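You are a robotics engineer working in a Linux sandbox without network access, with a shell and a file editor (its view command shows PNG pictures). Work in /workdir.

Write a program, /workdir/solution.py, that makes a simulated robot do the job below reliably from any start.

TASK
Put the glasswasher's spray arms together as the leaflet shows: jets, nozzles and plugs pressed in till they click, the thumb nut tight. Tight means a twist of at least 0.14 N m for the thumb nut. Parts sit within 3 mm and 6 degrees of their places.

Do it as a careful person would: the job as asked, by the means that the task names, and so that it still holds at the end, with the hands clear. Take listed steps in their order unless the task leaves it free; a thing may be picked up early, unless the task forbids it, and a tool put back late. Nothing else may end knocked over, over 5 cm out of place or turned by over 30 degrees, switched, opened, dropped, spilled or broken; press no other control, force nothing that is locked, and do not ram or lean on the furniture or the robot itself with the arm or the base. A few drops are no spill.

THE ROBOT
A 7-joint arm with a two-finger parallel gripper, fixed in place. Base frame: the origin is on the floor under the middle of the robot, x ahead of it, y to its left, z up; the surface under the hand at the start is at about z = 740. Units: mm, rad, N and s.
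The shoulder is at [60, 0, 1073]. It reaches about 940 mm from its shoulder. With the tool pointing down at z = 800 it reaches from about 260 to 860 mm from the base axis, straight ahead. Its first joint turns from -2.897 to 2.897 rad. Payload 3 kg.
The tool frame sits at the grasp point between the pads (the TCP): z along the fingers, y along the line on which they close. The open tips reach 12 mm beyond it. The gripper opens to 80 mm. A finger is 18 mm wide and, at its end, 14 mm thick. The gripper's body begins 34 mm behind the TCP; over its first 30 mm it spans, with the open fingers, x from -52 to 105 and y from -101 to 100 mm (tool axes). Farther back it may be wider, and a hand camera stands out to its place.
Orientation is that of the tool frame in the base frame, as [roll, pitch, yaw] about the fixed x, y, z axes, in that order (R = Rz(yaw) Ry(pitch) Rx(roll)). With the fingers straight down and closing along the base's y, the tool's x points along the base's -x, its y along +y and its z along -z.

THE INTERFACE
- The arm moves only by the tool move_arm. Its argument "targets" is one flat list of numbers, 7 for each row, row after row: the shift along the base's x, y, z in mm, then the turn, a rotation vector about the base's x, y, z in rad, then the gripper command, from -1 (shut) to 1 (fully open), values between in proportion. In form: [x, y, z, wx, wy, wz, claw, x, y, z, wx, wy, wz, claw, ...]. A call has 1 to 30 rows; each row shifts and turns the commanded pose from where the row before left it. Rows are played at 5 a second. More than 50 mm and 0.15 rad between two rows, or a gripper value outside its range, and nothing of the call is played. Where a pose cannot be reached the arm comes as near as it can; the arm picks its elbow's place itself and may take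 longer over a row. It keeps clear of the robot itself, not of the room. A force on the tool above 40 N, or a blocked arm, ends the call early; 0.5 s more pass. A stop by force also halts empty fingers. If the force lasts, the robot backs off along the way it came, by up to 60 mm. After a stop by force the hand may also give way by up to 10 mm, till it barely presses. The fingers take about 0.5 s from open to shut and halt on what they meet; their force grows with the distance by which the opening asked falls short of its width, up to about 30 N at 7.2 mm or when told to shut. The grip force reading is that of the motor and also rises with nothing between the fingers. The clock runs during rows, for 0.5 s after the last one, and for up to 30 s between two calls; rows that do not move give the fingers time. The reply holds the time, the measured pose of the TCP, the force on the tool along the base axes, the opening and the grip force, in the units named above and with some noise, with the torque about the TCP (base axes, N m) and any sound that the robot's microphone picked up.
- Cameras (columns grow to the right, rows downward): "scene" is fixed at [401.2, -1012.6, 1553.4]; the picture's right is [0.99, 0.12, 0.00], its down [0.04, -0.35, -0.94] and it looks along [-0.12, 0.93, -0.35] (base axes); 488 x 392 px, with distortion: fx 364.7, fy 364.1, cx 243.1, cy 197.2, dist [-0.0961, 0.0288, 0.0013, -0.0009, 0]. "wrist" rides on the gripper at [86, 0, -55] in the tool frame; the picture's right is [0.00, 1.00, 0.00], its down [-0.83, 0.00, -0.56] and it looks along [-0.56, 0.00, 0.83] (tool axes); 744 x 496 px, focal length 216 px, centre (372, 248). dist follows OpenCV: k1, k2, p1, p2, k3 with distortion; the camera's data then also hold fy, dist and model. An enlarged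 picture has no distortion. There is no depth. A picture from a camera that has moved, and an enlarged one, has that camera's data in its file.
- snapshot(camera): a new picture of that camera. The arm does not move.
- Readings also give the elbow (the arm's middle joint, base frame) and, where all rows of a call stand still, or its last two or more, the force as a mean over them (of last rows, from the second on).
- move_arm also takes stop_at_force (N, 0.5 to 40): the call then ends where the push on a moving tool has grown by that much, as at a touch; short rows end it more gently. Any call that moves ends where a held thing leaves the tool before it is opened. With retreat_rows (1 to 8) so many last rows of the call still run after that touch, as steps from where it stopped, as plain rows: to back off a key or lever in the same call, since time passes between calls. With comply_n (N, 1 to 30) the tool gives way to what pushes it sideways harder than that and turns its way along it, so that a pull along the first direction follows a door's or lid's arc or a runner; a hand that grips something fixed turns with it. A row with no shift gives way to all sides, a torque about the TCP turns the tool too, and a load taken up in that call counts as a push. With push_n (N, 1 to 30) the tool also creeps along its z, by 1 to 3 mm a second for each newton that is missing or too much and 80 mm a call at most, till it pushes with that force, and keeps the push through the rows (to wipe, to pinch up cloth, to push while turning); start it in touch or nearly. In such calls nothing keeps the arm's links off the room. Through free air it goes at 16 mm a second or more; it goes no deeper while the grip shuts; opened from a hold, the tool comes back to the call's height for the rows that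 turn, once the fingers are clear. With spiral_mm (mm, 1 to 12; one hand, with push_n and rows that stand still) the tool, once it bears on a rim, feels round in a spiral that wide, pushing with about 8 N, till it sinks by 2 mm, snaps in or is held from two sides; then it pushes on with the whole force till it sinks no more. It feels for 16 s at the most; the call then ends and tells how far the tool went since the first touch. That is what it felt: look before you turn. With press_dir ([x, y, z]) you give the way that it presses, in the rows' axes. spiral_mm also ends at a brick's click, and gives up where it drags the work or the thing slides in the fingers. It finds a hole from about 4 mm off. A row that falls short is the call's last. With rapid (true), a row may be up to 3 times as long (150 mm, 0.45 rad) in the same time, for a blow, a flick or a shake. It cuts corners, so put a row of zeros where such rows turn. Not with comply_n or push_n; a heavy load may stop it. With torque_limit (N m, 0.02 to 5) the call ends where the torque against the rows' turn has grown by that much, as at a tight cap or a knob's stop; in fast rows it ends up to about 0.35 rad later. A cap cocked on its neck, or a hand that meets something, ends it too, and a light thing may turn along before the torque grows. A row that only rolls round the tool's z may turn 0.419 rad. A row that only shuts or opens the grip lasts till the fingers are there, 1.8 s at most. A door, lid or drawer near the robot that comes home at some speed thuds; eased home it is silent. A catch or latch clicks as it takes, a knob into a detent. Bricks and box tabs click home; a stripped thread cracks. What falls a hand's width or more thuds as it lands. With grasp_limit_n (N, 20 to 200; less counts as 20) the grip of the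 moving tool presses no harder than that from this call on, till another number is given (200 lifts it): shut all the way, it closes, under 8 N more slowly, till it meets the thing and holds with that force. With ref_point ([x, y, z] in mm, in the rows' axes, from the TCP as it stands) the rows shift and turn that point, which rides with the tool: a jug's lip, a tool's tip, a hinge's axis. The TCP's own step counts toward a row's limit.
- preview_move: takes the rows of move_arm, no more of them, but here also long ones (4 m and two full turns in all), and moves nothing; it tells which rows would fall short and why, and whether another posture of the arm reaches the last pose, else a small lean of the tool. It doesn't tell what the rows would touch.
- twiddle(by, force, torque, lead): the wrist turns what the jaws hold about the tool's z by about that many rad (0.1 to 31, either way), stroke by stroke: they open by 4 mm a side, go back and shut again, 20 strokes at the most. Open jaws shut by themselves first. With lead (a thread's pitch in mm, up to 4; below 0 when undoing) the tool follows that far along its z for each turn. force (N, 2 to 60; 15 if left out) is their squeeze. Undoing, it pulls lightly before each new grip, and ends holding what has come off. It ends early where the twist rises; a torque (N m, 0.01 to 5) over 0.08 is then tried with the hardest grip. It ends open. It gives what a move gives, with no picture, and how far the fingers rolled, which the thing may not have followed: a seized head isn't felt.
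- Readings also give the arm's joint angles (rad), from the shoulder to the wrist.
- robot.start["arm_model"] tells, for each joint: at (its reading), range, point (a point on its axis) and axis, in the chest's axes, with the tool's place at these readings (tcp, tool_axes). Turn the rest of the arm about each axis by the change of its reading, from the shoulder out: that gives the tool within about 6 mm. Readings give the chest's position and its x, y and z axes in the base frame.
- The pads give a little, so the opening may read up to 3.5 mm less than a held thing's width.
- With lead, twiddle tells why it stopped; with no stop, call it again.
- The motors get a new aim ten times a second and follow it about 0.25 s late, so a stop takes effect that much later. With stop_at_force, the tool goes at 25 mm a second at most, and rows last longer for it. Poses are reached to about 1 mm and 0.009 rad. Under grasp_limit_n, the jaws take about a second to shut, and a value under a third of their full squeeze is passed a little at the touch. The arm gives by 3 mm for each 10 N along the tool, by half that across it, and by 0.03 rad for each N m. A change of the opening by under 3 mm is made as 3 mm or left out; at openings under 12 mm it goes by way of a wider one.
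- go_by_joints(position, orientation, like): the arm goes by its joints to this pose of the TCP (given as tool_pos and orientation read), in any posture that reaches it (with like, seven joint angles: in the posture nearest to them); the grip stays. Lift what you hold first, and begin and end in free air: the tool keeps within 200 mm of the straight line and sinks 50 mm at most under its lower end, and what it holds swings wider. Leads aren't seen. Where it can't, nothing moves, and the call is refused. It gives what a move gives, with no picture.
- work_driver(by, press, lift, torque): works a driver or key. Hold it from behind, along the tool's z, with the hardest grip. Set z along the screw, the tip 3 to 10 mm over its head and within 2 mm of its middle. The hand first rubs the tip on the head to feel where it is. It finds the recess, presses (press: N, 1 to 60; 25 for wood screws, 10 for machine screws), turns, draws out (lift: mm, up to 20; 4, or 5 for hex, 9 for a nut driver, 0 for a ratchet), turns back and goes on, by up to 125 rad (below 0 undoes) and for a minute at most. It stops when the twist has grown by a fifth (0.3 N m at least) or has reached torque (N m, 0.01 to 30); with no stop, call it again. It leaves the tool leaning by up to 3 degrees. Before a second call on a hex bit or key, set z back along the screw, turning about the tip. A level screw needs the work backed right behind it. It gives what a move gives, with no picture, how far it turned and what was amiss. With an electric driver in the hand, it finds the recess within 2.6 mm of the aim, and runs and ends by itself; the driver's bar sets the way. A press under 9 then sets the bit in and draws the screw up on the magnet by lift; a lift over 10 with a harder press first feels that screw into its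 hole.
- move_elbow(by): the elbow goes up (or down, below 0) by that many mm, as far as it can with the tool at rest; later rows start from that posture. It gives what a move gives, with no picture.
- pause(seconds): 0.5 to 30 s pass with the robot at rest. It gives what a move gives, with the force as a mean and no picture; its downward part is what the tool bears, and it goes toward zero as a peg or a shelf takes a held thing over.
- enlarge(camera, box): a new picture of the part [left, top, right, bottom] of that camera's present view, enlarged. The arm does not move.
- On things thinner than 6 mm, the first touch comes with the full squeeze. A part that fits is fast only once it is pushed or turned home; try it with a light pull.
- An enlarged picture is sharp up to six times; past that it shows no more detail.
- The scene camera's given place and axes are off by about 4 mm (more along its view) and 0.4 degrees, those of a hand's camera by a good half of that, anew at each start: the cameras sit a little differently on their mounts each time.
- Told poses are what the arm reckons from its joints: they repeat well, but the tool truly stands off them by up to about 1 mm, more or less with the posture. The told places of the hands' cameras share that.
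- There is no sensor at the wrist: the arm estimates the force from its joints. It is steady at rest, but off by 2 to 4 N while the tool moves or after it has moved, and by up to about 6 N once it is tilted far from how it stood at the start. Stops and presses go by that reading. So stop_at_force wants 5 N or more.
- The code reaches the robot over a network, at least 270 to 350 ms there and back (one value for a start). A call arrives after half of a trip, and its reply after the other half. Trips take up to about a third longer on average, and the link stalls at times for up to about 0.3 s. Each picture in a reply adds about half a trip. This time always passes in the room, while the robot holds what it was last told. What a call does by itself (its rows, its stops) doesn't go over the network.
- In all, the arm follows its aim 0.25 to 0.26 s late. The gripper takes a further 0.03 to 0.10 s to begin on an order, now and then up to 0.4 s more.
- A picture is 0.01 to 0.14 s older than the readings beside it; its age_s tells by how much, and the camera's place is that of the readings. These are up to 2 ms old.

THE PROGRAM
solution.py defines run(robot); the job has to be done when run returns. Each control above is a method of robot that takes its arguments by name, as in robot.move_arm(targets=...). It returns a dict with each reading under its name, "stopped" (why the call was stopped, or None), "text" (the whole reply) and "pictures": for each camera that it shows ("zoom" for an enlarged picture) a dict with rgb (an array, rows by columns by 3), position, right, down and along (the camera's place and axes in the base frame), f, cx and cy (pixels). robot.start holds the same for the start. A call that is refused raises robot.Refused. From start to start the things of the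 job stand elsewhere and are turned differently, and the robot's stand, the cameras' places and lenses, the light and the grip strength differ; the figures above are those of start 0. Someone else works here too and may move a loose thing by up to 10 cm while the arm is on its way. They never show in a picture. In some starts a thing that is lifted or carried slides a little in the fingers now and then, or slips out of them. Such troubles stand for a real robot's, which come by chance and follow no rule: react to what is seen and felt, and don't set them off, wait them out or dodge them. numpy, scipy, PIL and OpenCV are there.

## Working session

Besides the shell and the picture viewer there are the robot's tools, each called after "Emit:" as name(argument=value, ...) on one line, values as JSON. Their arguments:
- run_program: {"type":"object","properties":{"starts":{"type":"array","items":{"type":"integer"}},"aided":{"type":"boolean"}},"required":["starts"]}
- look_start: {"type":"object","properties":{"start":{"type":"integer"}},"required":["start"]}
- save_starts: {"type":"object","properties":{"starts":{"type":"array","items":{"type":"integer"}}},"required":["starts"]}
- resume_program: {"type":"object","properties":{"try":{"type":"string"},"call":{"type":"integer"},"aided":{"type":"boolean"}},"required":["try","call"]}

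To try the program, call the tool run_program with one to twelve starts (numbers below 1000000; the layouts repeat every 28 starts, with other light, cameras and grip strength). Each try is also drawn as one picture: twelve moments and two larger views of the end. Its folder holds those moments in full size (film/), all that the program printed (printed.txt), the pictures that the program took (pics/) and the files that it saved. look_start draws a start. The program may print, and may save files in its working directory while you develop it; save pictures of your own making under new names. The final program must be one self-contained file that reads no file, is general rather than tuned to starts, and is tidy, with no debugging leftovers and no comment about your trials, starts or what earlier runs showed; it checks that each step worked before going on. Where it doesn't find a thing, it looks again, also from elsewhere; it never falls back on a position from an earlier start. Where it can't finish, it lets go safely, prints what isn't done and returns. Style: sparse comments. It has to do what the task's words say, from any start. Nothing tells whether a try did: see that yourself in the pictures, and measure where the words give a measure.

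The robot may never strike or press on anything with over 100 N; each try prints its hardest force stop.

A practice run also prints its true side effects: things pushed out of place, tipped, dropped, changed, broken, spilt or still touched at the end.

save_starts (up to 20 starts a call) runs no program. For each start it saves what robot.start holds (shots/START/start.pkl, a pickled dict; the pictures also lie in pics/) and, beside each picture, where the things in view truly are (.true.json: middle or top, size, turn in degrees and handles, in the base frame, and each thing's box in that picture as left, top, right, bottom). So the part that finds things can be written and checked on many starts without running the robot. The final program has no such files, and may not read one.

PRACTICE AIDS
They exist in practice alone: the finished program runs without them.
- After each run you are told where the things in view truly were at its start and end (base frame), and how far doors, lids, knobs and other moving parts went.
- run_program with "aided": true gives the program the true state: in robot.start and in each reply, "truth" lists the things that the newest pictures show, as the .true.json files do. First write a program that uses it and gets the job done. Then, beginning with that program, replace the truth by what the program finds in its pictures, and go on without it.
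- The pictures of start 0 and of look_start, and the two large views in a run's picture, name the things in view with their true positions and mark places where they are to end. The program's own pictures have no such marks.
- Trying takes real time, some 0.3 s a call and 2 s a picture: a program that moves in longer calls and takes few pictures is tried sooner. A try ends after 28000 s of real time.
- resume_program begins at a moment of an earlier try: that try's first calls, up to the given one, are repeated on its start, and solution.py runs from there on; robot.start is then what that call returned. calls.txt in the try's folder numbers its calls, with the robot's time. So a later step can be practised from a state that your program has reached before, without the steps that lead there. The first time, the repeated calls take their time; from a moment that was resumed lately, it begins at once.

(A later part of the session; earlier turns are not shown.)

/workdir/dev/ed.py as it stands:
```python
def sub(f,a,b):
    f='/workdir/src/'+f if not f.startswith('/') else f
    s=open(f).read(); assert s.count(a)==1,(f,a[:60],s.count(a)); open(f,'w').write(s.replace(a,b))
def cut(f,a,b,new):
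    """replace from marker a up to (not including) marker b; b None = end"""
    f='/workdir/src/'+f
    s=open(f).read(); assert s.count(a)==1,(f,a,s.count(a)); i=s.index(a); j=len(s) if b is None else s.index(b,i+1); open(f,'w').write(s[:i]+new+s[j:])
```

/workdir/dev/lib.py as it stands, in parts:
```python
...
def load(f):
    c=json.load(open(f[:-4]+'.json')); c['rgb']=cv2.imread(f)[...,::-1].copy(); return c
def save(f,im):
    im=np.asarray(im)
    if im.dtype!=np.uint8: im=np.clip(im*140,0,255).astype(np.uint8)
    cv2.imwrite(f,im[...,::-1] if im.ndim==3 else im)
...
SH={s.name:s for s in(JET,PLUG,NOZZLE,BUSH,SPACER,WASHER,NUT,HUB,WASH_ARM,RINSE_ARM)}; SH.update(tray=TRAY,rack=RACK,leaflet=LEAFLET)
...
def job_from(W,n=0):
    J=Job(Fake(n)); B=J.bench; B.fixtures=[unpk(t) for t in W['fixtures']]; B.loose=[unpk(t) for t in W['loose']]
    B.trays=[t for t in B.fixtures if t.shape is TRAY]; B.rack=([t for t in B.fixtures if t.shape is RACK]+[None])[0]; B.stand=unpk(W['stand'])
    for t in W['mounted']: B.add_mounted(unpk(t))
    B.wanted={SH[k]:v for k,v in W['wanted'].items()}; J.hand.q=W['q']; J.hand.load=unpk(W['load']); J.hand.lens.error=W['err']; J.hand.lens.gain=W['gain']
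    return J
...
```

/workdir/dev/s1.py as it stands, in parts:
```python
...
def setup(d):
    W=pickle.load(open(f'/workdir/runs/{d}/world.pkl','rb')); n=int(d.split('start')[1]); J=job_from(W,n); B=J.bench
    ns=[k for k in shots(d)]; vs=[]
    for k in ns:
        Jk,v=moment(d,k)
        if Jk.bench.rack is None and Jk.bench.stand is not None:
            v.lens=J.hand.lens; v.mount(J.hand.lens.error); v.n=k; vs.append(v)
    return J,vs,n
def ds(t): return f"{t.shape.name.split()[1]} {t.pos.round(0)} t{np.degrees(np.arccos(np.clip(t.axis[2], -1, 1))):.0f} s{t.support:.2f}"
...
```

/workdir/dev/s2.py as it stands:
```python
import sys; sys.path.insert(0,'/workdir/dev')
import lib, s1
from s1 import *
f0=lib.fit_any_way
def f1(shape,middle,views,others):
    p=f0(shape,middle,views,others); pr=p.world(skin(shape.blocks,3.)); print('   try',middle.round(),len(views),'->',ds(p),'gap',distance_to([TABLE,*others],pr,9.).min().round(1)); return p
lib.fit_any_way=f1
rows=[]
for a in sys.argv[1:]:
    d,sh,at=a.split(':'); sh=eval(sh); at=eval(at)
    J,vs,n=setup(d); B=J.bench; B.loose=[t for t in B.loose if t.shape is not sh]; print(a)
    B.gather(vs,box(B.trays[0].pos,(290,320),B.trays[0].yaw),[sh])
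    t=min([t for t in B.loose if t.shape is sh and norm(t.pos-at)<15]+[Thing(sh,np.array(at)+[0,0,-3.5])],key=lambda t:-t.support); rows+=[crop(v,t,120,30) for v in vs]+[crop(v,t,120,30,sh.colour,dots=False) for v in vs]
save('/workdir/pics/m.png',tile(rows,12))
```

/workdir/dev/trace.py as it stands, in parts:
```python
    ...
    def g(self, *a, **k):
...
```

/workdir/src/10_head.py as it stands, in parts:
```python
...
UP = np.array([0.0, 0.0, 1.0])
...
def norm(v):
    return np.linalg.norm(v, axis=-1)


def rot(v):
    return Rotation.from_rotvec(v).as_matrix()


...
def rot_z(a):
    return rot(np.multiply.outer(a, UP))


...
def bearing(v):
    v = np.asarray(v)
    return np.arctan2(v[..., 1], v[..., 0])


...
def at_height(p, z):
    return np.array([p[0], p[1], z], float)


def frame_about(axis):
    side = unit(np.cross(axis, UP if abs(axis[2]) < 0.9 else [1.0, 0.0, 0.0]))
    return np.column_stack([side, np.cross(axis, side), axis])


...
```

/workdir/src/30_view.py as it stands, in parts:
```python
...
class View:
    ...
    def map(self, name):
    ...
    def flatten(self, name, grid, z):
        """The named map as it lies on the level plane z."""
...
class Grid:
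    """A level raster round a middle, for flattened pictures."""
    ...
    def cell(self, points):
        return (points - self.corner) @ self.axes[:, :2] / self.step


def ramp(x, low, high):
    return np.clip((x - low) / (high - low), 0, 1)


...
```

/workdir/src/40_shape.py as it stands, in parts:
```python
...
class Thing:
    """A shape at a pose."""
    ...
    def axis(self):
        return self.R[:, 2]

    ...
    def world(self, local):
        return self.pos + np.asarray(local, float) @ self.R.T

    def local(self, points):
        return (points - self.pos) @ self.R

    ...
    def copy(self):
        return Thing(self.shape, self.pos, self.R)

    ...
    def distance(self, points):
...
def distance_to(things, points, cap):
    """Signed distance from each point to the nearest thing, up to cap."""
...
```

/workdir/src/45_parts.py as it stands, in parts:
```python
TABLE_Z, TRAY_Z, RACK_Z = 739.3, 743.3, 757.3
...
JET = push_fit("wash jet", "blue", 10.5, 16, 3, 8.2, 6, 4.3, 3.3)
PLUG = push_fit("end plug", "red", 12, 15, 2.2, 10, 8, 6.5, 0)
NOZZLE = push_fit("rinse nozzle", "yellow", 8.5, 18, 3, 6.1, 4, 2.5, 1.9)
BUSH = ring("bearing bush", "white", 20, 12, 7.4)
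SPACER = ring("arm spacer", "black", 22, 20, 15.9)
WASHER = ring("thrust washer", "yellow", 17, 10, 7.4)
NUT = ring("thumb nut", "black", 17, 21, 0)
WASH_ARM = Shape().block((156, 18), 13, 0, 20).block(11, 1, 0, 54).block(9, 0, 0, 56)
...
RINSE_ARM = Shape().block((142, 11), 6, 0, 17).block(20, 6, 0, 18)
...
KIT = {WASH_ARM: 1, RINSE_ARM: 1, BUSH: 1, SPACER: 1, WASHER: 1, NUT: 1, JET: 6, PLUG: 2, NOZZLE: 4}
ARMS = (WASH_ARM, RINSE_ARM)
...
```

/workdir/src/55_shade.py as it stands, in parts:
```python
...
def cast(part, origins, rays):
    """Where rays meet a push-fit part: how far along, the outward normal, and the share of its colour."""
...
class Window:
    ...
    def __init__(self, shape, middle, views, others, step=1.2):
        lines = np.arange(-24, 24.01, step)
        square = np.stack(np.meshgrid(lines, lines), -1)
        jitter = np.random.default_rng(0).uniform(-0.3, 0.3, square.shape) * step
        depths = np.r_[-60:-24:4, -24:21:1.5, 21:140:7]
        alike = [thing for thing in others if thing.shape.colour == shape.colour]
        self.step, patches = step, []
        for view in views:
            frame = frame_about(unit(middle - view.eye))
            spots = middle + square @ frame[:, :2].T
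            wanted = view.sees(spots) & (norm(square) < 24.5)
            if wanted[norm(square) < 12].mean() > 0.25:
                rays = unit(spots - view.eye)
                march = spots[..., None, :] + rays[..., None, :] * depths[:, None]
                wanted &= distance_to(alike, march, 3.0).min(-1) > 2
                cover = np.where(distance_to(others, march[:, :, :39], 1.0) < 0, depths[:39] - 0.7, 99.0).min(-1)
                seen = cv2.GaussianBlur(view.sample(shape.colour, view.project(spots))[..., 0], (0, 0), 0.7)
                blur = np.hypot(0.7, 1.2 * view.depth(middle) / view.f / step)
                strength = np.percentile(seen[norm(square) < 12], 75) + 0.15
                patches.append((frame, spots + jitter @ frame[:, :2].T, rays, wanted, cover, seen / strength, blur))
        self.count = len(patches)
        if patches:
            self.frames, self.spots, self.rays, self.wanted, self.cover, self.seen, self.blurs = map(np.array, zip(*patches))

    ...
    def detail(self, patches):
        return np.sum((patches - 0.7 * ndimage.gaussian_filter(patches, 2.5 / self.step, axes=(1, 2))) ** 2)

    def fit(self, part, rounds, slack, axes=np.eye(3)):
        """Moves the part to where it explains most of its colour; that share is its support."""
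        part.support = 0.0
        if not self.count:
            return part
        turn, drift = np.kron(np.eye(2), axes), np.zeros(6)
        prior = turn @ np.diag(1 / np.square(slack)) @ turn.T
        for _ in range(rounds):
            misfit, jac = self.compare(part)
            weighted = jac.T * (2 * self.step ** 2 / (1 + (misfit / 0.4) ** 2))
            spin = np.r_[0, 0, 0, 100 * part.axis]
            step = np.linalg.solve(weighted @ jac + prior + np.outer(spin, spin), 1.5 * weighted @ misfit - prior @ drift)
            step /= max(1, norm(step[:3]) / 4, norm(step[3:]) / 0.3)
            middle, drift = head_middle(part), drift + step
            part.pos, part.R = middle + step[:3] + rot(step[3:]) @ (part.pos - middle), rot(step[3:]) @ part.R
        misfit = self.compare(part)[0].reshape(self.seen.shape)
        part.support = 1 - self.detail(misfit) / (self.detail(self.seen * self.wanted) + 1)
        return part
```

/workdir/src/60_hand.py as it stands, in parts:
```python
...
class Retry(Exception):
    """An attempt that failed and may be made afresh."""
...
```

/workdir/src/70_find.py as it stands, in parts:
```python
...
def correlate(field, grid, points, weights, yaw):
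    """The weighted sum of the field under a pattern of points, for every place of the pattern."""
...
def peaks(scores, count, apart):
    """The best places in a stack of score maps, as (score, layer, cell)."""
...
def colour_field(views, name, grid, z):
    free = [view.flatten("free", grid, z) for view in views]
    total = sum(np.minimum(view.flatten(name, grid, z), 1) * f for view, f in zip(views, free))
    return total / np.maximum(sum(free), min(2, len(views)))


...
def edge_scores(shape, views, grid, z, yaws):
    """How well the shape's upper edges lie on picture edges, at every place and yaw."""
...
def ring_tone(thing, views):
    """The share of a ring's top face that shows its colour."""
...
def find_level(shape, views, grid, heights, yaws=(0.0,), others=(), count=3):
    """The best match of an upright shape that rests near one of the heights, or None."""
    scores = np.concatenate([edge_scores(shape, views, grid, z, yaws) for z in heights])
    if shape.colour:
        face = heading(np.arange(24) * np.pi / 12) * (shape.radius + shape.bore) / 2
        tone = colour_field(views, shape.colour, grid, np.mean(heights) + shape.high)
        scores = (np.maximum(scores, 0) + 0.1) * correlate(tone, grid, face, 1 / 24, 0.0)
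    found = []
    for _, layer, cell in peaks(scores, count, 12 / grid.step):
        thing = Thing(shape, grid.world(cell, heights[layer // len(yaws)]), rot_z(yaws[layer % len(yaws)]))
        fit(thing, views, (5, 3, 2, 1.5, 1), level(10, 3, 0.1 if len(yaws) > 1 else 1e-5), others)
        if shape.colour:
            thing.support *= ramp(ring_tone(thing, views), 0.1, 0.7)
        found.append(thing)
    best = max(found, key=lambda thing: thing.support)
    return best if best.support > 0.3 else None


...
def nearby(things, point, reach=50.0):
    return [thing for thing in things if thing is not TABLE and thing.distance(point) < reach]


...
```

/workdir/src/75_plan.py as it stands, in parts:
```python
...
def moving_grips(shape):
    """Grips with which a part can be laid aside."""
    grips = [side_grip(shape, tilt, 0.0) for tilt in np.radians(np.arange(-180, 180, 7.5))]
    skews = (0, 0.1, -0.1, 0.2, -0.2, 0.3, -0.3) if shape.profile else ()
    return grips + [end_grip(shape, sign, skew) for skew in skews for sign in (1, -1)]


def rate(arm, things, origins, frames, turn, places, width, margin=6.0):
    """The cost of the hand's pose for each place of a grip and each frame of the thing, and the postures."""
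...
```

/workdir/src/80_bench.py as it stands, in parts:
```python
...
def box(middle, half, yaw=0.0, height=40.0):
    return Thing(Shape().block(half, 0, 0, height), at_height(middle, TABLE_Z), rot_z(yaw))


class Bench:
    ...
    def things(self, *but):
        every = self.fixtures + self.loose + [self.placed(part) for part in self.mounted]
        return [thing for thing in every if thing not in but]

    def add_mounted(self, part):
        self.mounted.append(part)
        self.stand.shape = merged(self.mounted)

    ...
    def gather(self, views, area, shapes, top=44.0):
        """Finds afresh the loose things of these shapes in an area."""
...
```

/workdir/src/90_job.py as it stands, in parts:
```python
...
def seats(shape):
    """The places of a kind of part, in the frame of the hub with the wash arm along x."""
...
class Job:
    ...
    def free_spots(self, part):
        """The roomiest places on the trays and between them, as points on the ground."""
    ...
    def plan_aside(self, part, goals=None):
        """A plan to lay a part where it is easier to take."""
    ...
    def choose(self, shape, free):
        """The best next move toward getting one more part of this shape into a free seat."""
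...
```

View /workdir/pics/m.png

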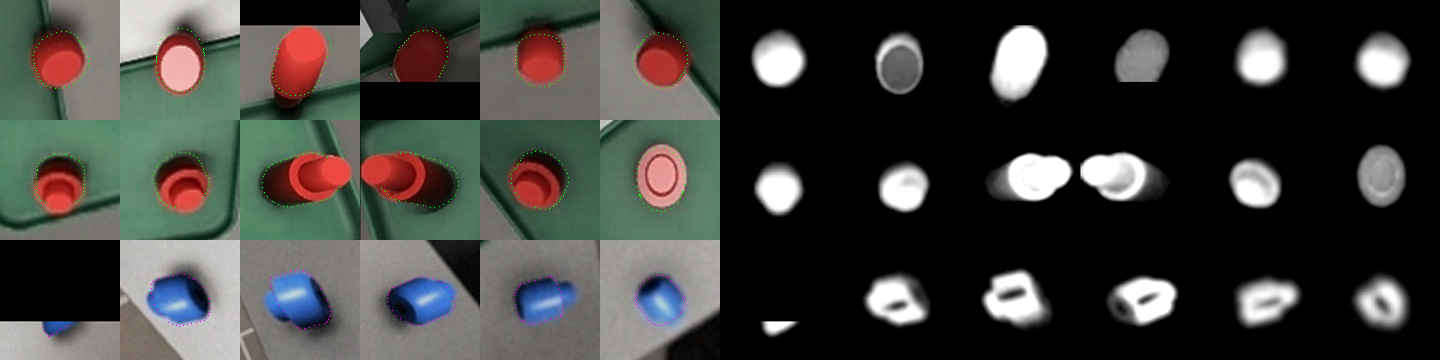

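```bash
cd /workdir; cat > /tmp/e.py <<'E'
import sys; sys.path.insert(0,'/workdir/dev')
from ed import *
sub('55_shade.py','''                wanted &= distance_to(alike, march, 3.0).min(-1) > 2
''','''                own = wanted & (distance_to(alike, march, 3.0).min(-1) > 2)
''')
sub('55_shade.py','rays, wanted, cover, seen / strength, blur))','rays, wanted, own, cover, seen / strength, blur))')
sub('55_shade.py','''            self.frames, self.spots, self.rays, self.wanted, self.cover, self.seen, self.blurs = map(np.array, zip(*patches))''',
'''            (self.frames, self.spots, self.rays, self.open, self.wanted, self.cover, self.seen,
             self.blurs) = map(np.array, zip(*patches))''')
sub('55_shade.py','''        part.support = 1 - self.detail(misfit) / (self.detail(self.seen * self.wanted) + 1)
''','''        _, depth, _, coloured = cast(part, self.spots, self.rays)
        outline = coloured & self.open & (depth < self.cover)
        filled = (outline & self.wanted & (self.seen > 0.3)).sum() / (outline.sum() + 1)
        part.filled = filled
        part.support = (1 - self.detail(misfit) / (self.detail(self.seen * self.wanted) + 1)) * ramp(filled, 0.15, 0.55)
''')
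sub('70_find.py','''        scores = (np.maximum(scores, 0) + 0.1) * correlate(tone, grid, face, 1 / 24, 0.0)''','''        scores = (np.maximum(scores, 0) + 0.1) * ramp(correlate(tone, grid, face, 1 / 24, 0.0), 0.05, 0.55)''')
E
python3 /tmp/e.py; sed -i "s/,'gap',/,'fill',round(p.filled,2),'gap',/" dev/s2.py
export OMP_NUM_THREADS=1; python3 dev/s2.py 021_start28:PLUG:629,393,763  021_start35:JET:261,404,752 021_start35:NOZZLE:444,426,752
(python3 dev/s1.py 021_start{28,31,32,33,34} > /tmp/o1 2>&1 &  python3 dev/s1.py 021_start{35,36,37,38,39} > /tmp/o2 2>&1; wait); cat /tmp/o1 /tmp/o2
```

```text
021_start28:PLUG:629,393,763
   try [843. 319. 759.] 6 -> plug [844. 320. 758.] t180 s0.88 fill 0.74 gap 0.1
   try [627. 394. 765.] 6 -> plug [629. 391. 759.] t0 s0.95 fill 0.9 gap -0.1
   try [637. 379. 777.] 6 -> plug [632. 387. 764.] t25 s0.00 fill 0.0 gap -6.1
   try [859. 329. 744.] 6 -> plug [854. 323. 754.] t180 s0.00 fill 0.0 gap -7.0
   try [628. 413. 744.] 6 -> plug [628. 409. 754.] t180 s0.00 fill 0.0 gap -2.1
   try [825. 315. 771.] 6 -> plug [830. 317. 766.] t0 s0.00 fill 0.0 gap -1.6
021_start35:JET:261,404,752
   try [351. 784. 750.] 4 -> jet [351. 773. 750.] t90 s0.97 fill 0.9 gap 0.2
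   try [610. 682. 753.] 6 -> jet [608. 680. 755.] t180 s0.94 fill 0.76 gap 0.1
   try [407. 454. 759.] 6 -> jet [408. 457. 757.] t0 s0.91 fill 0.89 gap -6.8
   try [429. 666. 756.] 6 -> jet [428. 663. 755.] t89 s0.88 fill 0.93 gap 0.5
   try [408. 502. 759.] 6 -> jet [409. 502. 757.] t0 s0.91 fill 0.91 gap -6.8
   try [265. 409. 750.] 5 -> jet [261. 402. 751.] t89 s0.88 fill 0.88 gap 0.9
   try [600. 673. 765.] 6 -> jet [603. 677. 773.] t180 s0.00 fill 0.0 gap -3.1
   try [620. 692. 744.] 6 -> jet [609. 681. 755.] t180 s0.00 fill 0.0 gap -3.8
   try [276. 418. 765.] 6 -> jet [274. 416. 766.] t0 s0.00 fill 0.0 gap 0.2
   try [422. 504. 765.] 6 -> jet [415. 501. 762.] t50 s0.00 fill 0.0 gap -4.8
   try [441. 657. 756.] 6 -> jet [431. 659. 751.] t43 s0.00 fill 0.0 gap -5.0
   try [349. 798. 744.] 4 -> jet [351. 784. 755.] t180 s0.00 fill 0.0 gap -5.6
   try [365. 778. 756.] 4 -> jet [353. 777. 759.] t180 s0.00 fill 0.0 gap -5.8
021_start35:NOZZLE:444,426,752
   try [508. 499. 765.] 6 -> nozzle [509. 499. 757.] t0 s0.95 fill 0.91 gap -6.9
   try [442. 425. 756.] 6 -> nozzle [440. 428. 754.] t94 s0.89 fill 0.95 gap -0.3
   try [522. 423. 756.] 6 -> nozzle [528. 425. 753.] t90 s0.62 fill 0.92 gap 0.2
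   try [486. 426. 759.] 6 -> nozzle [480. 426. 753.] t90 s0.91 fill 0.94 gap -0.1
   try [446. 413. 744.] 6 -> nozzle [447. 425. 761.] t180 s0.00 fill 0.0 gap -4.4
   try [444. 437. 771.] 6 -> nozzle [448. 431. 766.] t0 s0.00 fill 0.0 gap -2.4
   try [490. 414. 744.] 6 -> nozzle [483. 423. 749.] t49 s0.00 fill 0.0 gap -3.8
   try [524. 411. 744.] 6 -> nozzle [527. 423. 752.] t77 s0.00 fill 0.0 gap -3.6
   try [446. 424. 753.] 6 -> nozzle [440. 428. 754.] t94 s0.91 fill 0.96 gap -0.4
   try [521. 423. 753.] 6 -> nozzle [528. 425. 753.] t91 s0.91 fill 0.93 gap 0.2
   try [488. 425. 753.] 6 -> nozzle [480. 426. 753.] t89 s0.91 fill 0.94 gap -0.1
021_start28 6 28s missing [] [] weak []
021_start31 6 19s missing [] [] weak []
021_start32 6 23s missing [] ['MISS arm spacer [561.  10. 750.] near None'] weak ['spacer [922. 233. 745.] t0 s0.54']
021_start33 6 14s missing [] [] weak []
021_start34 6 16s missing [] [] weak []
021_start35 6 21s missing [] [] weak ['jet [261. 402. 751.] t89 s0.88']
021_start36 6 13s missing [] [] weak []
021_start37 6 19s missing [] [] weak []
021_start38 6 16s missing [] [] weak []
021_start39 6 16s missing [] [] weak []
```

```bash
cd /workdir; cat > /tmp/a.py <<'E'
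import sys; sys.path.insert(0,'/workdir/dev')
import lib
from s1 import *
J,vs,n=setup('021_start32'); B=J.bench
area=box(B.trays[0].pos,(290,320),B.trays[0].yaw); g=Grid(area.pos,np.array([315,345]),1.5,area.yaw)
sc=np.concatenate([edge_scores(SPACER,vs,g,z,(0,)) for z in (TABLE_Z,TRAY_Z,RACK_Z)])
c=g.cell(np.array([560,10,0.])).round().astype(int); print(sc[:,c[1]-3:c[1]+4,c[0]-3:c[0]+4].max((1,2)),[(round(float(s),2),l,g.world(c,0)) for s,l,c in peaks(sc,6,8)])
tone=colour_field(vs,'black',g,766); seen=sum(v.flatten('free',g,760) for v in vs)
save('/workdir/pics/m.png',np.hstack([sc.max(0)*3,tone*1.5,seen/4]))
E
python3 /tmp/a.py
```

```text
[0.78 0.64 0.21] [(0.78, np.int64(0), array([560.64,  10.8 ,   0.  ])), (0.49, np.int64(0), array([530.99, 234.47,   0.  ])), (0.4, np.int64(1), array([654.87, 282.76,   0.  ])), (0.37, np.int64(0), array([581.5 , 323.79,   0.  ])), (0.34, np.int64(1), array([554.23,  21.38,   0.  ])), (0.29, np.int64(0), array([517.98,  61.52,   0.  ]))]
```

View /workdir/pics/m.png

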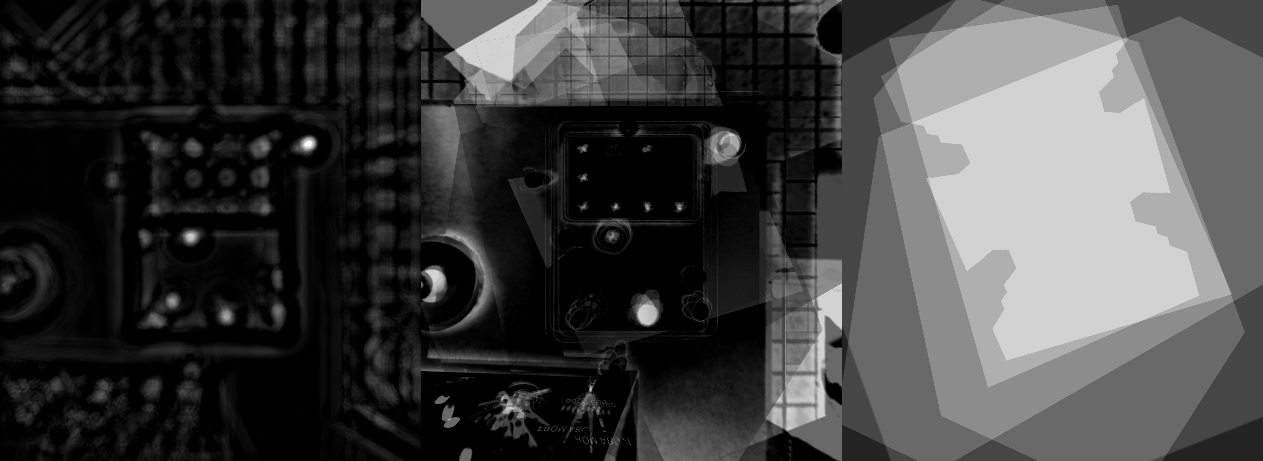

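```bash
cd /workdir; cat > /tmp/a.py <<'E'
import sys; sys.path.insert(0,'/workdir/dev')
import lib
from s1 import *
J,vs,n=setup('021_start32'); B=J.bench; B.loose=[t for t in B.loose if t.shape is not SPACER]
f0=lib.fit
def f1(t,*a,**k):
    p=t.pos.copy(); r=f0(t,*a,**k); print(p,r.pos,r.support,ring_tone(r,vs)); return r
lib.fit=f1
B.gather(vs,box(B.trays[0].pos,(290,320),B.trays[0].yaw),[SPACER])
print([len(t.shape.blocks) for t in B.things()],[(t.pos,t.distance(np.array([560,10,750.]))) for t in B.fixtures])
E
python3 /tmp/a.py
```

```text
[557.43  16.09 743.3 ] [557.8   16.46 744.36] 0.5374987 0.7014007
[567.01   8.71 739.3 ] [567.27   8.07 738.37] 0.4076451 0.45901266
[553.13  28.8  757.3 ] [553.93  28.13 755.82] 0.4350452 0.513067
[648.54 276.37 743.3 ] [648.23 276.   742.95] 0.2812047 0.49734998
[924.51 233.06 743.3 ] [921.85 232.57 744.55] 0.5388810571472523 0.74399334
[1, 1, 1, 1, 9, 9, 3, 2, 1, 1, 1, 4, 4, 4, 4, 4, 4, 4, 4, 4, 4, 4, 4, 1, 4] [(array([  0. ,   0. , 739.3]), np.float32(10.700001)), (array([560.77, 509.44, 739.3 ]), np.float32(389.7223)), (array([305.66, 943.46, 739.3 ]), np.float32(739.1558)), (array([490.35, 151.2 , 757.24]), np.float32(49.013275)), (array([547.02, 208.03, 739.24]), np.float32(23.61183)), (array([ 79.6 , 688.81, 739.3 ]), np.float32(693.17834))]
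```

```bash
cd /workdir; cat > /tmp/e.py <<'E'
import sys; sys.path.insert(0,'/workdir/dev')
from ed import *
cut('70_find.py','''        tone = colour_field(views, shape.colour, grid, np.mean''','''    found = []
    for _, layer''','''        tones = [correlate(colour_field(views, shape.colour, grid, z + shape.high), grid, face, 1 / 24, 0.0) for z in heights]
        scores = (np.maximum(scores, 0) + 0.1) * ramp(np.array(tones), 0.05, 0.55)
''')
sub('55_shade.py','''        part.filled = filled
''','')
E
python3 /tmp/e.py; sed -i "s/,'fill',round(p.filled,2)//" dev/s2.py; python3 /tmp/a.py | head -3
cat > dev/sim.py <<'E'
"""nominal offline run of the planner"""
import sys; sys.path.insert(0,'/workdir/dev')
import lib
from s1 import *
def tl(R): return round(np.degrees(np.arctan2(R[2, 0], -R[2, 2])))
def world(d):
    f=f'/tmp/w_{d}.pkl'; n=int(d.split('start')[1])
    if not os.path.exists(f):
        J,vs,n=setup(d); B=J.bench; B.loose=[t for t in B.loose if t.shape in ARMS]
        B.gather(vs,box(B.trays[0].pos,(290,320),B.trays[0].yaw),[s for s in KIT if s not in ARMS])
        W=pickle.load(open(f'/workdir/runs/{d}/world.pkl','rb')); W['loose']=[(t.shape.name,t.pos,t.R) for t in B.loose]; pickle.dump(W,open(f,'wb'))
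    return job_from(pickle.load(open(f,'rb')),n)
def state(B):
    pk=lambda t:(next((k for k,v in SH.items() if v is t.shape),t.shape.blocks),t.pos,t.R)
    return dict(fixtures=[pk(t) for t in B.fixtures],loose=[pk(t) for t in B.loose],mounted=[pk(t) for t in B.mounted],stand=pk(B.stand),load=None,wanted={s.name:n for s,n in B.wanted.items()},q=B.hand.q,err=np.zeros(6),gain=np.ones(3))
def sim(d):
    J=world(d); B=J.bench; B.scan=lambda *a:None; out=[]; t0=time.time(); worst=0
    for shape in (BUSH, WASH_ARM, JET, PLUG, SPACER, RINSE_ARM, NOZZLE, WASHER, NUT):
        free=seats(shape); k=0
        while free:
            t1=time.time(); k+=1
            try:
                if k>3*KIT[shape]+2: raise Retry('loop')
                p=J.choose(shape,free)
            except Retry as e:
                pickle.dump((state(B),[s.pos for s in free]),open(f'/tmp/f_{d}_{shape.name.split()[1]}.pkl','wb'))
                out.append(f'\n  FAIL {e} {[ds(t) for t in B.loose if t.shape is shape]} free {[s.pos[:2].round() for s in free]}\n ')
                B.loose=[t for t in B.loose if t.shape is not shape]
                for s in free: B.add_mounted(s)
                break
            worst=max(worst,time.time()-t1)
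            part=p.part; B.loose.remove(part); t=round(np.degrees(np.arccos(np.clip(part.axis[2],-1,1))))
            a,b=tl(part.R@p.take_turn),tl(p.target.R@p.held.R.T); nm=part.shape.name.split()[1][:3]
            if p.seat:
                if shape is WASH_ARM: B.stand.R=rot_z(p.target.yaw)
                B.add_mounted(p.seat); free.remove(p.seat); B.wanted[shape]-=1
                out.append(f'{nm}:{p.cost:.1f}'+(f'(t{t} {a}/{b} L{p.lift:.0f})' if p.cost>1.2 else ''))
            else:
                s=part.shape; T=p.target
                if s.profile and abs(T.axis[2])<.6: T=Thing(s,at_height(T.pos,p.ground+s.radius),rot_z(bearing(T.axis))@rot([0,np.pi/2,0]))
                B.loose.append(T); out.append(f'[{nm} t{t} aside{"E" if p.width!=2*s.radius else ""} {p.cost:.1f} {a}/{b}]')
    print(d[4:],f'{time.time()-t0:.0f}s max {worst:.0f}s',' '.join(out),flush=True)
if __name__=='__main__':
    for d in sys.argv[1:]: sim(d)
E
export OMP_NUM_THREADS=1; (timeout 560 python3 dev/sim.py 021_start{28,31,32,33,34} > /tmp/o1 2>&1 & timeout 560 python3 dev/sim.py 021_start{35,36,37,38,39} > /tmp/o2 2>&1; wait); cat /tmp/o1 /tmp/o2
```

```text
[560.64  10.8  739.3 ] [560.1   10.   738.67] 0.8744229 0.65435755
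[651.69 283.8  739.3 ] [650.65 283.95 738.54] 0.40816256 0.5210461
[554.23  21.38 743.3 ] [555.48  18.42 741.59] 0.4635265 0.69121516
start28 70s max 8s bus:2.8(t0 39/39 L1) arm:0.3 jet:0.3 jet:0.4 jet:0.4 jet:0.5 jet:0.5 [jet t90 aside 2.3 0/0] jet:3.4(t90 51/-39 L3) plu:0.5 [plu t180 aside 2.9 45/-31] plu:2.8(t90 45/-45 L3) spa:0.9 arm:0.7 [noz t91 asideE 3.1 0/0] noz:1.7(t90 -14/76 L3) [noz t91 asideE 3.5 0/0] noz:1.7(t90 -14/76 L3) [noz t91 asideE 2.2 -24/0] noz:1.8(t90 38/-52 L3) [noz t94 asideE 3.0 13/0] noz:1.9(t90 45/-45 L1) was:0.9 nut:0.0
start31 51s max 9s bus:2.5(t0 45/45 L1) arm:0.4 jet:0.3 jet:0.4 jet:0.4 jet:0.4 jet:0.5 [jet t90 aside 1.4 0/0] jet:1.8(t90 51/-39 L3) plu:0.4 plu:0.7 spa:0.9 arm:0.2 noz:0.2 noz:0.2 [noz t89 asideE 1.8 24/0] noz:1.8(t90 -14/76 L3) [noz t89 asideE 1.8 24/0] noz:2.0(t90 38/-52 L3) was:0.5 nut:0.1
start32 84s max 13s bus:2.0(t0 45/45 L1) arm:0.4 jet:0.4 jet:1.3(t44 20/-24 L4) jet:1.5(t89 -29/60 L3) jet:2.1(t89 -29/60 L4) [jet t90 aside 1.4 -15/-15] jet:1.7(t90 -22/68 L3) [jet t180 aside 2.3 -22/48] jet:2.0(t90 45/-45 L4) plu:0.4 [plu t133 aside 1.2 -13/30] plu:1.6(t90 -30/60 L3) spa:0.9 arm:0.3 noz:0.2 noz:0.2 noz:0.3 noz:0.3 was:0.6 nut:0.0
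start33 93s max 12s bus:2.7(t0 45/45 L1) arm:0.4 jet:0.4 jet:0.4 jet:1.2 jet:0.3 jet:0.9 jet:1.5(t0 -12/-12 L1) plu:0.4 plu:1.1 spa:0.9 
  FAIL there is no way to take the rinse arm ['arm [196. 834. 742.] t0 s0.00'] free [array([0., 0.])]
  noz:0.2 [noz t90 asideE 1.9 12/0] noz:1.8(t90 38/-52 L3) [noz t155 aside 1.9 35/-23] noz:1.9(t90 38/-52 L3) [noz t160 aside 2.6 36/-24] noz:2.0(t90 38/-52 L3) was:1.8(t0 24/24 L1) [nut t0 aside 0.8 45/45] nut:0.0
start34 74s max 11s bus:2.5(t0 45/45 L1) arm:0.4 jet:0.3 jet:0.3 jet:0.4 jet:0.4 jet:1.8(t2 39/39 L3) jet:1.8(t0 33/33 L1) plu:0.7 [plu t130 aside 1.4 -3/38] plu:2.5(t90 45/-45 L4) spa:0.9 arm:0.2 noz:0.2 noz:0.2 noz:0.3 [noz t91 asideE 3.9 -12/0] noz:1.7(t90 -14/76 L3) was:1.5(t0 -24/-24 L1) [nut t0 aside 0.2 -30/-30] nut:0.0
start35 99s max 27s bus:1.7(t0 52/52 L1) arm:0.4 jet:0.4 jet:0.4 jet:1.5(t89 -29/60 L3) jet:1.6(t89 -21/68 L3) [jet t90 aside 1.2 -23/-23] jet:2.2(t90 45/-45 L4) 
  FAIL there is no way to take the wash jet ['jet [608. 680. 755.] t180 s0.00'] free [array([-40.,   0.])]
  plu:0.4 plu:0.5 spa:0.9 arm:0.2 noz:0.2 [noz t91 asideE 3.1 12/0] noz:1.8(t90 38/-52 L3) [noz t89 asideE 6.0 48/0] noz:1.9(t90 0/90 L1) 
  FAIL there is no way to take the rinse nozzle ['nozzle [440. 428. 754.] t94 s0.00'] free [array([  -0., -125.])]
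  was:0.5 [nut t0 aside 0.2 -30/-30] nut:0.0
start36 54s max 9s bus:2.0(t0 45/45 L1) arm:0.4 jet:0.3 jet:0.3 jet:0.5 jet:0.5 jet:0.4 jet:0.4 plu:0.4 [plu t180 aside 2.4 -30/46] plu:1.8(t90 -22/68 L3) spa:1.6(t0 33/33 L11) arm:0.2 noz:0.2 noz:0.2 [noz t88 asideE 3.0 0/0] noz:2.0(t90 38/-52 L3) 
  FAIL there is no way to take the rinse nozzle ['nozzle [348. 474. 757.] t109 s0.00'] free [array([  -0., -125.])]
  was:1.0 [nut t0 aside 0.2 -30/-30] nut:0.0
start37 55s max 10s bus:3.4(t0 12/12 L52) arm:0.4 jet:0.4 jet:0.3 jet:0.4 jet:0.4 jet:0.5 [jet t180 aside 2.9 -30/40] jet:2.0(t90 45/-45 L4) plu:0.5 plu:0.7 spa:0.9 arm:0.3 noz:0.2 noz:0.2 [noz t87 asideE 1.9 24/0] noz:1.7(t90 -14/76 L3) [noz t90 asideE 2.0 24/0] noz:2.0(t90 38/-52 L3) was:0.8 nut:0.0
start38 82s max 20s bus:2.7(t0 39/39 L1) arm:0.4 jet:0.3 jet:0.2 jet:0.4 jet:0.4 jet:0.4 
  FAIL there is no way to take the wash jet ['jet [766. 425. 757.] t157 s0.00'] free [array([-40.,   0.])]
  plu:0.4 [plu t91 aside 2.0 -6/-8] plu:1.7(t90 -22/68 L3) spa:0.9 arm:0.2 noz:0.2 noz:0.2 noz:0.3 [noz t89 asideE 3.2 -12/0] noz:1.7(t90 -14/76 L3) was:0.8 nut:0.1
start39 64s max 10s bus:2.4(t0 45/45 L1) arm:0.4 jet:0.3 jet:0.3 jet:0.5 jet:0.4 jet:0.4 jet:0.5 plu:0.4 plu:0.4 spa:0.9 arm:0.3 noz:0.2 noz:0.2 [noz t90 asideE 1.7 24/0] noz:1.8(t90 -6/84 L1) [noz t91 asideE 2.1 24/0] noz:1.8(t90 -6/84 L1) was:0.9 [nut t0 aside 0.2 -30/-30] nut:0.0
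```

```bash
cd /workdir; cat > dev/why.py <<'E'
import sys; sys.path.insert(0,'/workdir/dev')
from sim import *
for f in sys.argv[1:]:
    W,free=pickle.load(open(f,'rb')); n=int(f.split('start')[1].split('_')[0]); J=job_from(W,n); B=J.bench; nm=f[:-4].split('_')[-1]
    for part in [t for t in B.loose if t.shape.name.endswith(nm)]:
        T=B.trays[0]; sh=part.shape; print(f,ds(part),'local',T.local(part.pos),T.R.T@part.axis,'r',norm((part.pos-B.foot)[:2]).round(),'near',[ds(t) for t in nearby(B.loose,part.pos,45) if t is not part])
        if sh in ARMS: continue
        things=B.things(part); own=frame_about(part.axis)@rot_z(np.pi/2); o=[]
        for grip in moving_grips(sh):
            frames=own@grip.spins; centre=(sh.low+sh.high)/2*UP; skew=grip.turn@grip.skew@grip.turn.T; places=centre+(grip.places-centre)@skew.T
            take,_=rate(J.hand.arm,things,part.pos,frames,skew@grip.turn,places,grip.width)
            if np.isfinite(take).any(): o.append(f'{"E" if grip.width!=2*sh.radius else tl(grip.turn)}:{(take.min(1)+grip.costs).min():.1f}')
        print('   takes',*o); p=J.plan_aside(part); print('   aside w/o onward',p and p.cost, 'spots',J.free_spots(part))
E
export OMP_NUM_THREADS=1; python3 dev/why.py /tmp/f_021*
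```

```text
/tmp/f_021_start33_arm.pkl arm [196. 834. 742.] t0 s0.00 local [-692.22   -8.41    2.47] [0. 0. 1.] r 845.0 near []
/tmp/f_021_start35_jet.pkl jet [608. 680. 755.] t180 s0.00 local [168.47 103.78  15.84] [-0. -0. -1.] r 874.0 near []
   takes -150:1.3 -142:0.7 -135:1.4 -128:2.9 142:4.3 150:1.6
   aside w/o onward 1.7751498977460156 spots [array([-108.68,  523.67,  743.3 ]), array([ 11.32, 643.67, 739.3 ]), array([ 51.32, 703.67, 739.3 ])]
/tmp/f_021_start35_nozzle.pkl nozzle [440. 428. 754.] t94 s0.00 local [   7.53 -153.25   14.  ] [ 0.88 -0.47 -0.07] r 572.0 near []
   takes
   aside w/o onward None spots [array([-188.68,  503.67,  743.3 ]), array([-128.68,  543.67,  743.3 ]), array([-228.68,  563.67,  743.3 ])]
/tmp/f_021_start36_nozzle.pkl nozzle [348. 474. 757.] t109 s0.00 local [   6.5  -162.52   17.36] [ 0.57  0.75 -0.33] r 554.0 near []
   takes
   aside w/o onward None spots [array([-248.07,  529.39,  743.3 ]), array([-328.07,  529.39,  743.3 ]), array([-228.07,  609.39,  743.3 ])]
/tmp/f_021_start38_jet.pkl jet [766. 425. 757.] t157 s0.00 local [  2.15 208.1   17.76] [ 0.05  0.39 -0.92] r 824.0 near []
   takes -180:0.2 -172:0.1 -165:0.4 -158:1.5 -150:3.6 172:1.4
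   aside w/o onward None spots [array([385.38, 354.44, 739.3 ]), array([165.38, 594.44, 743.3 ]), array([225.38, 514.44, 739.3 ])]
```

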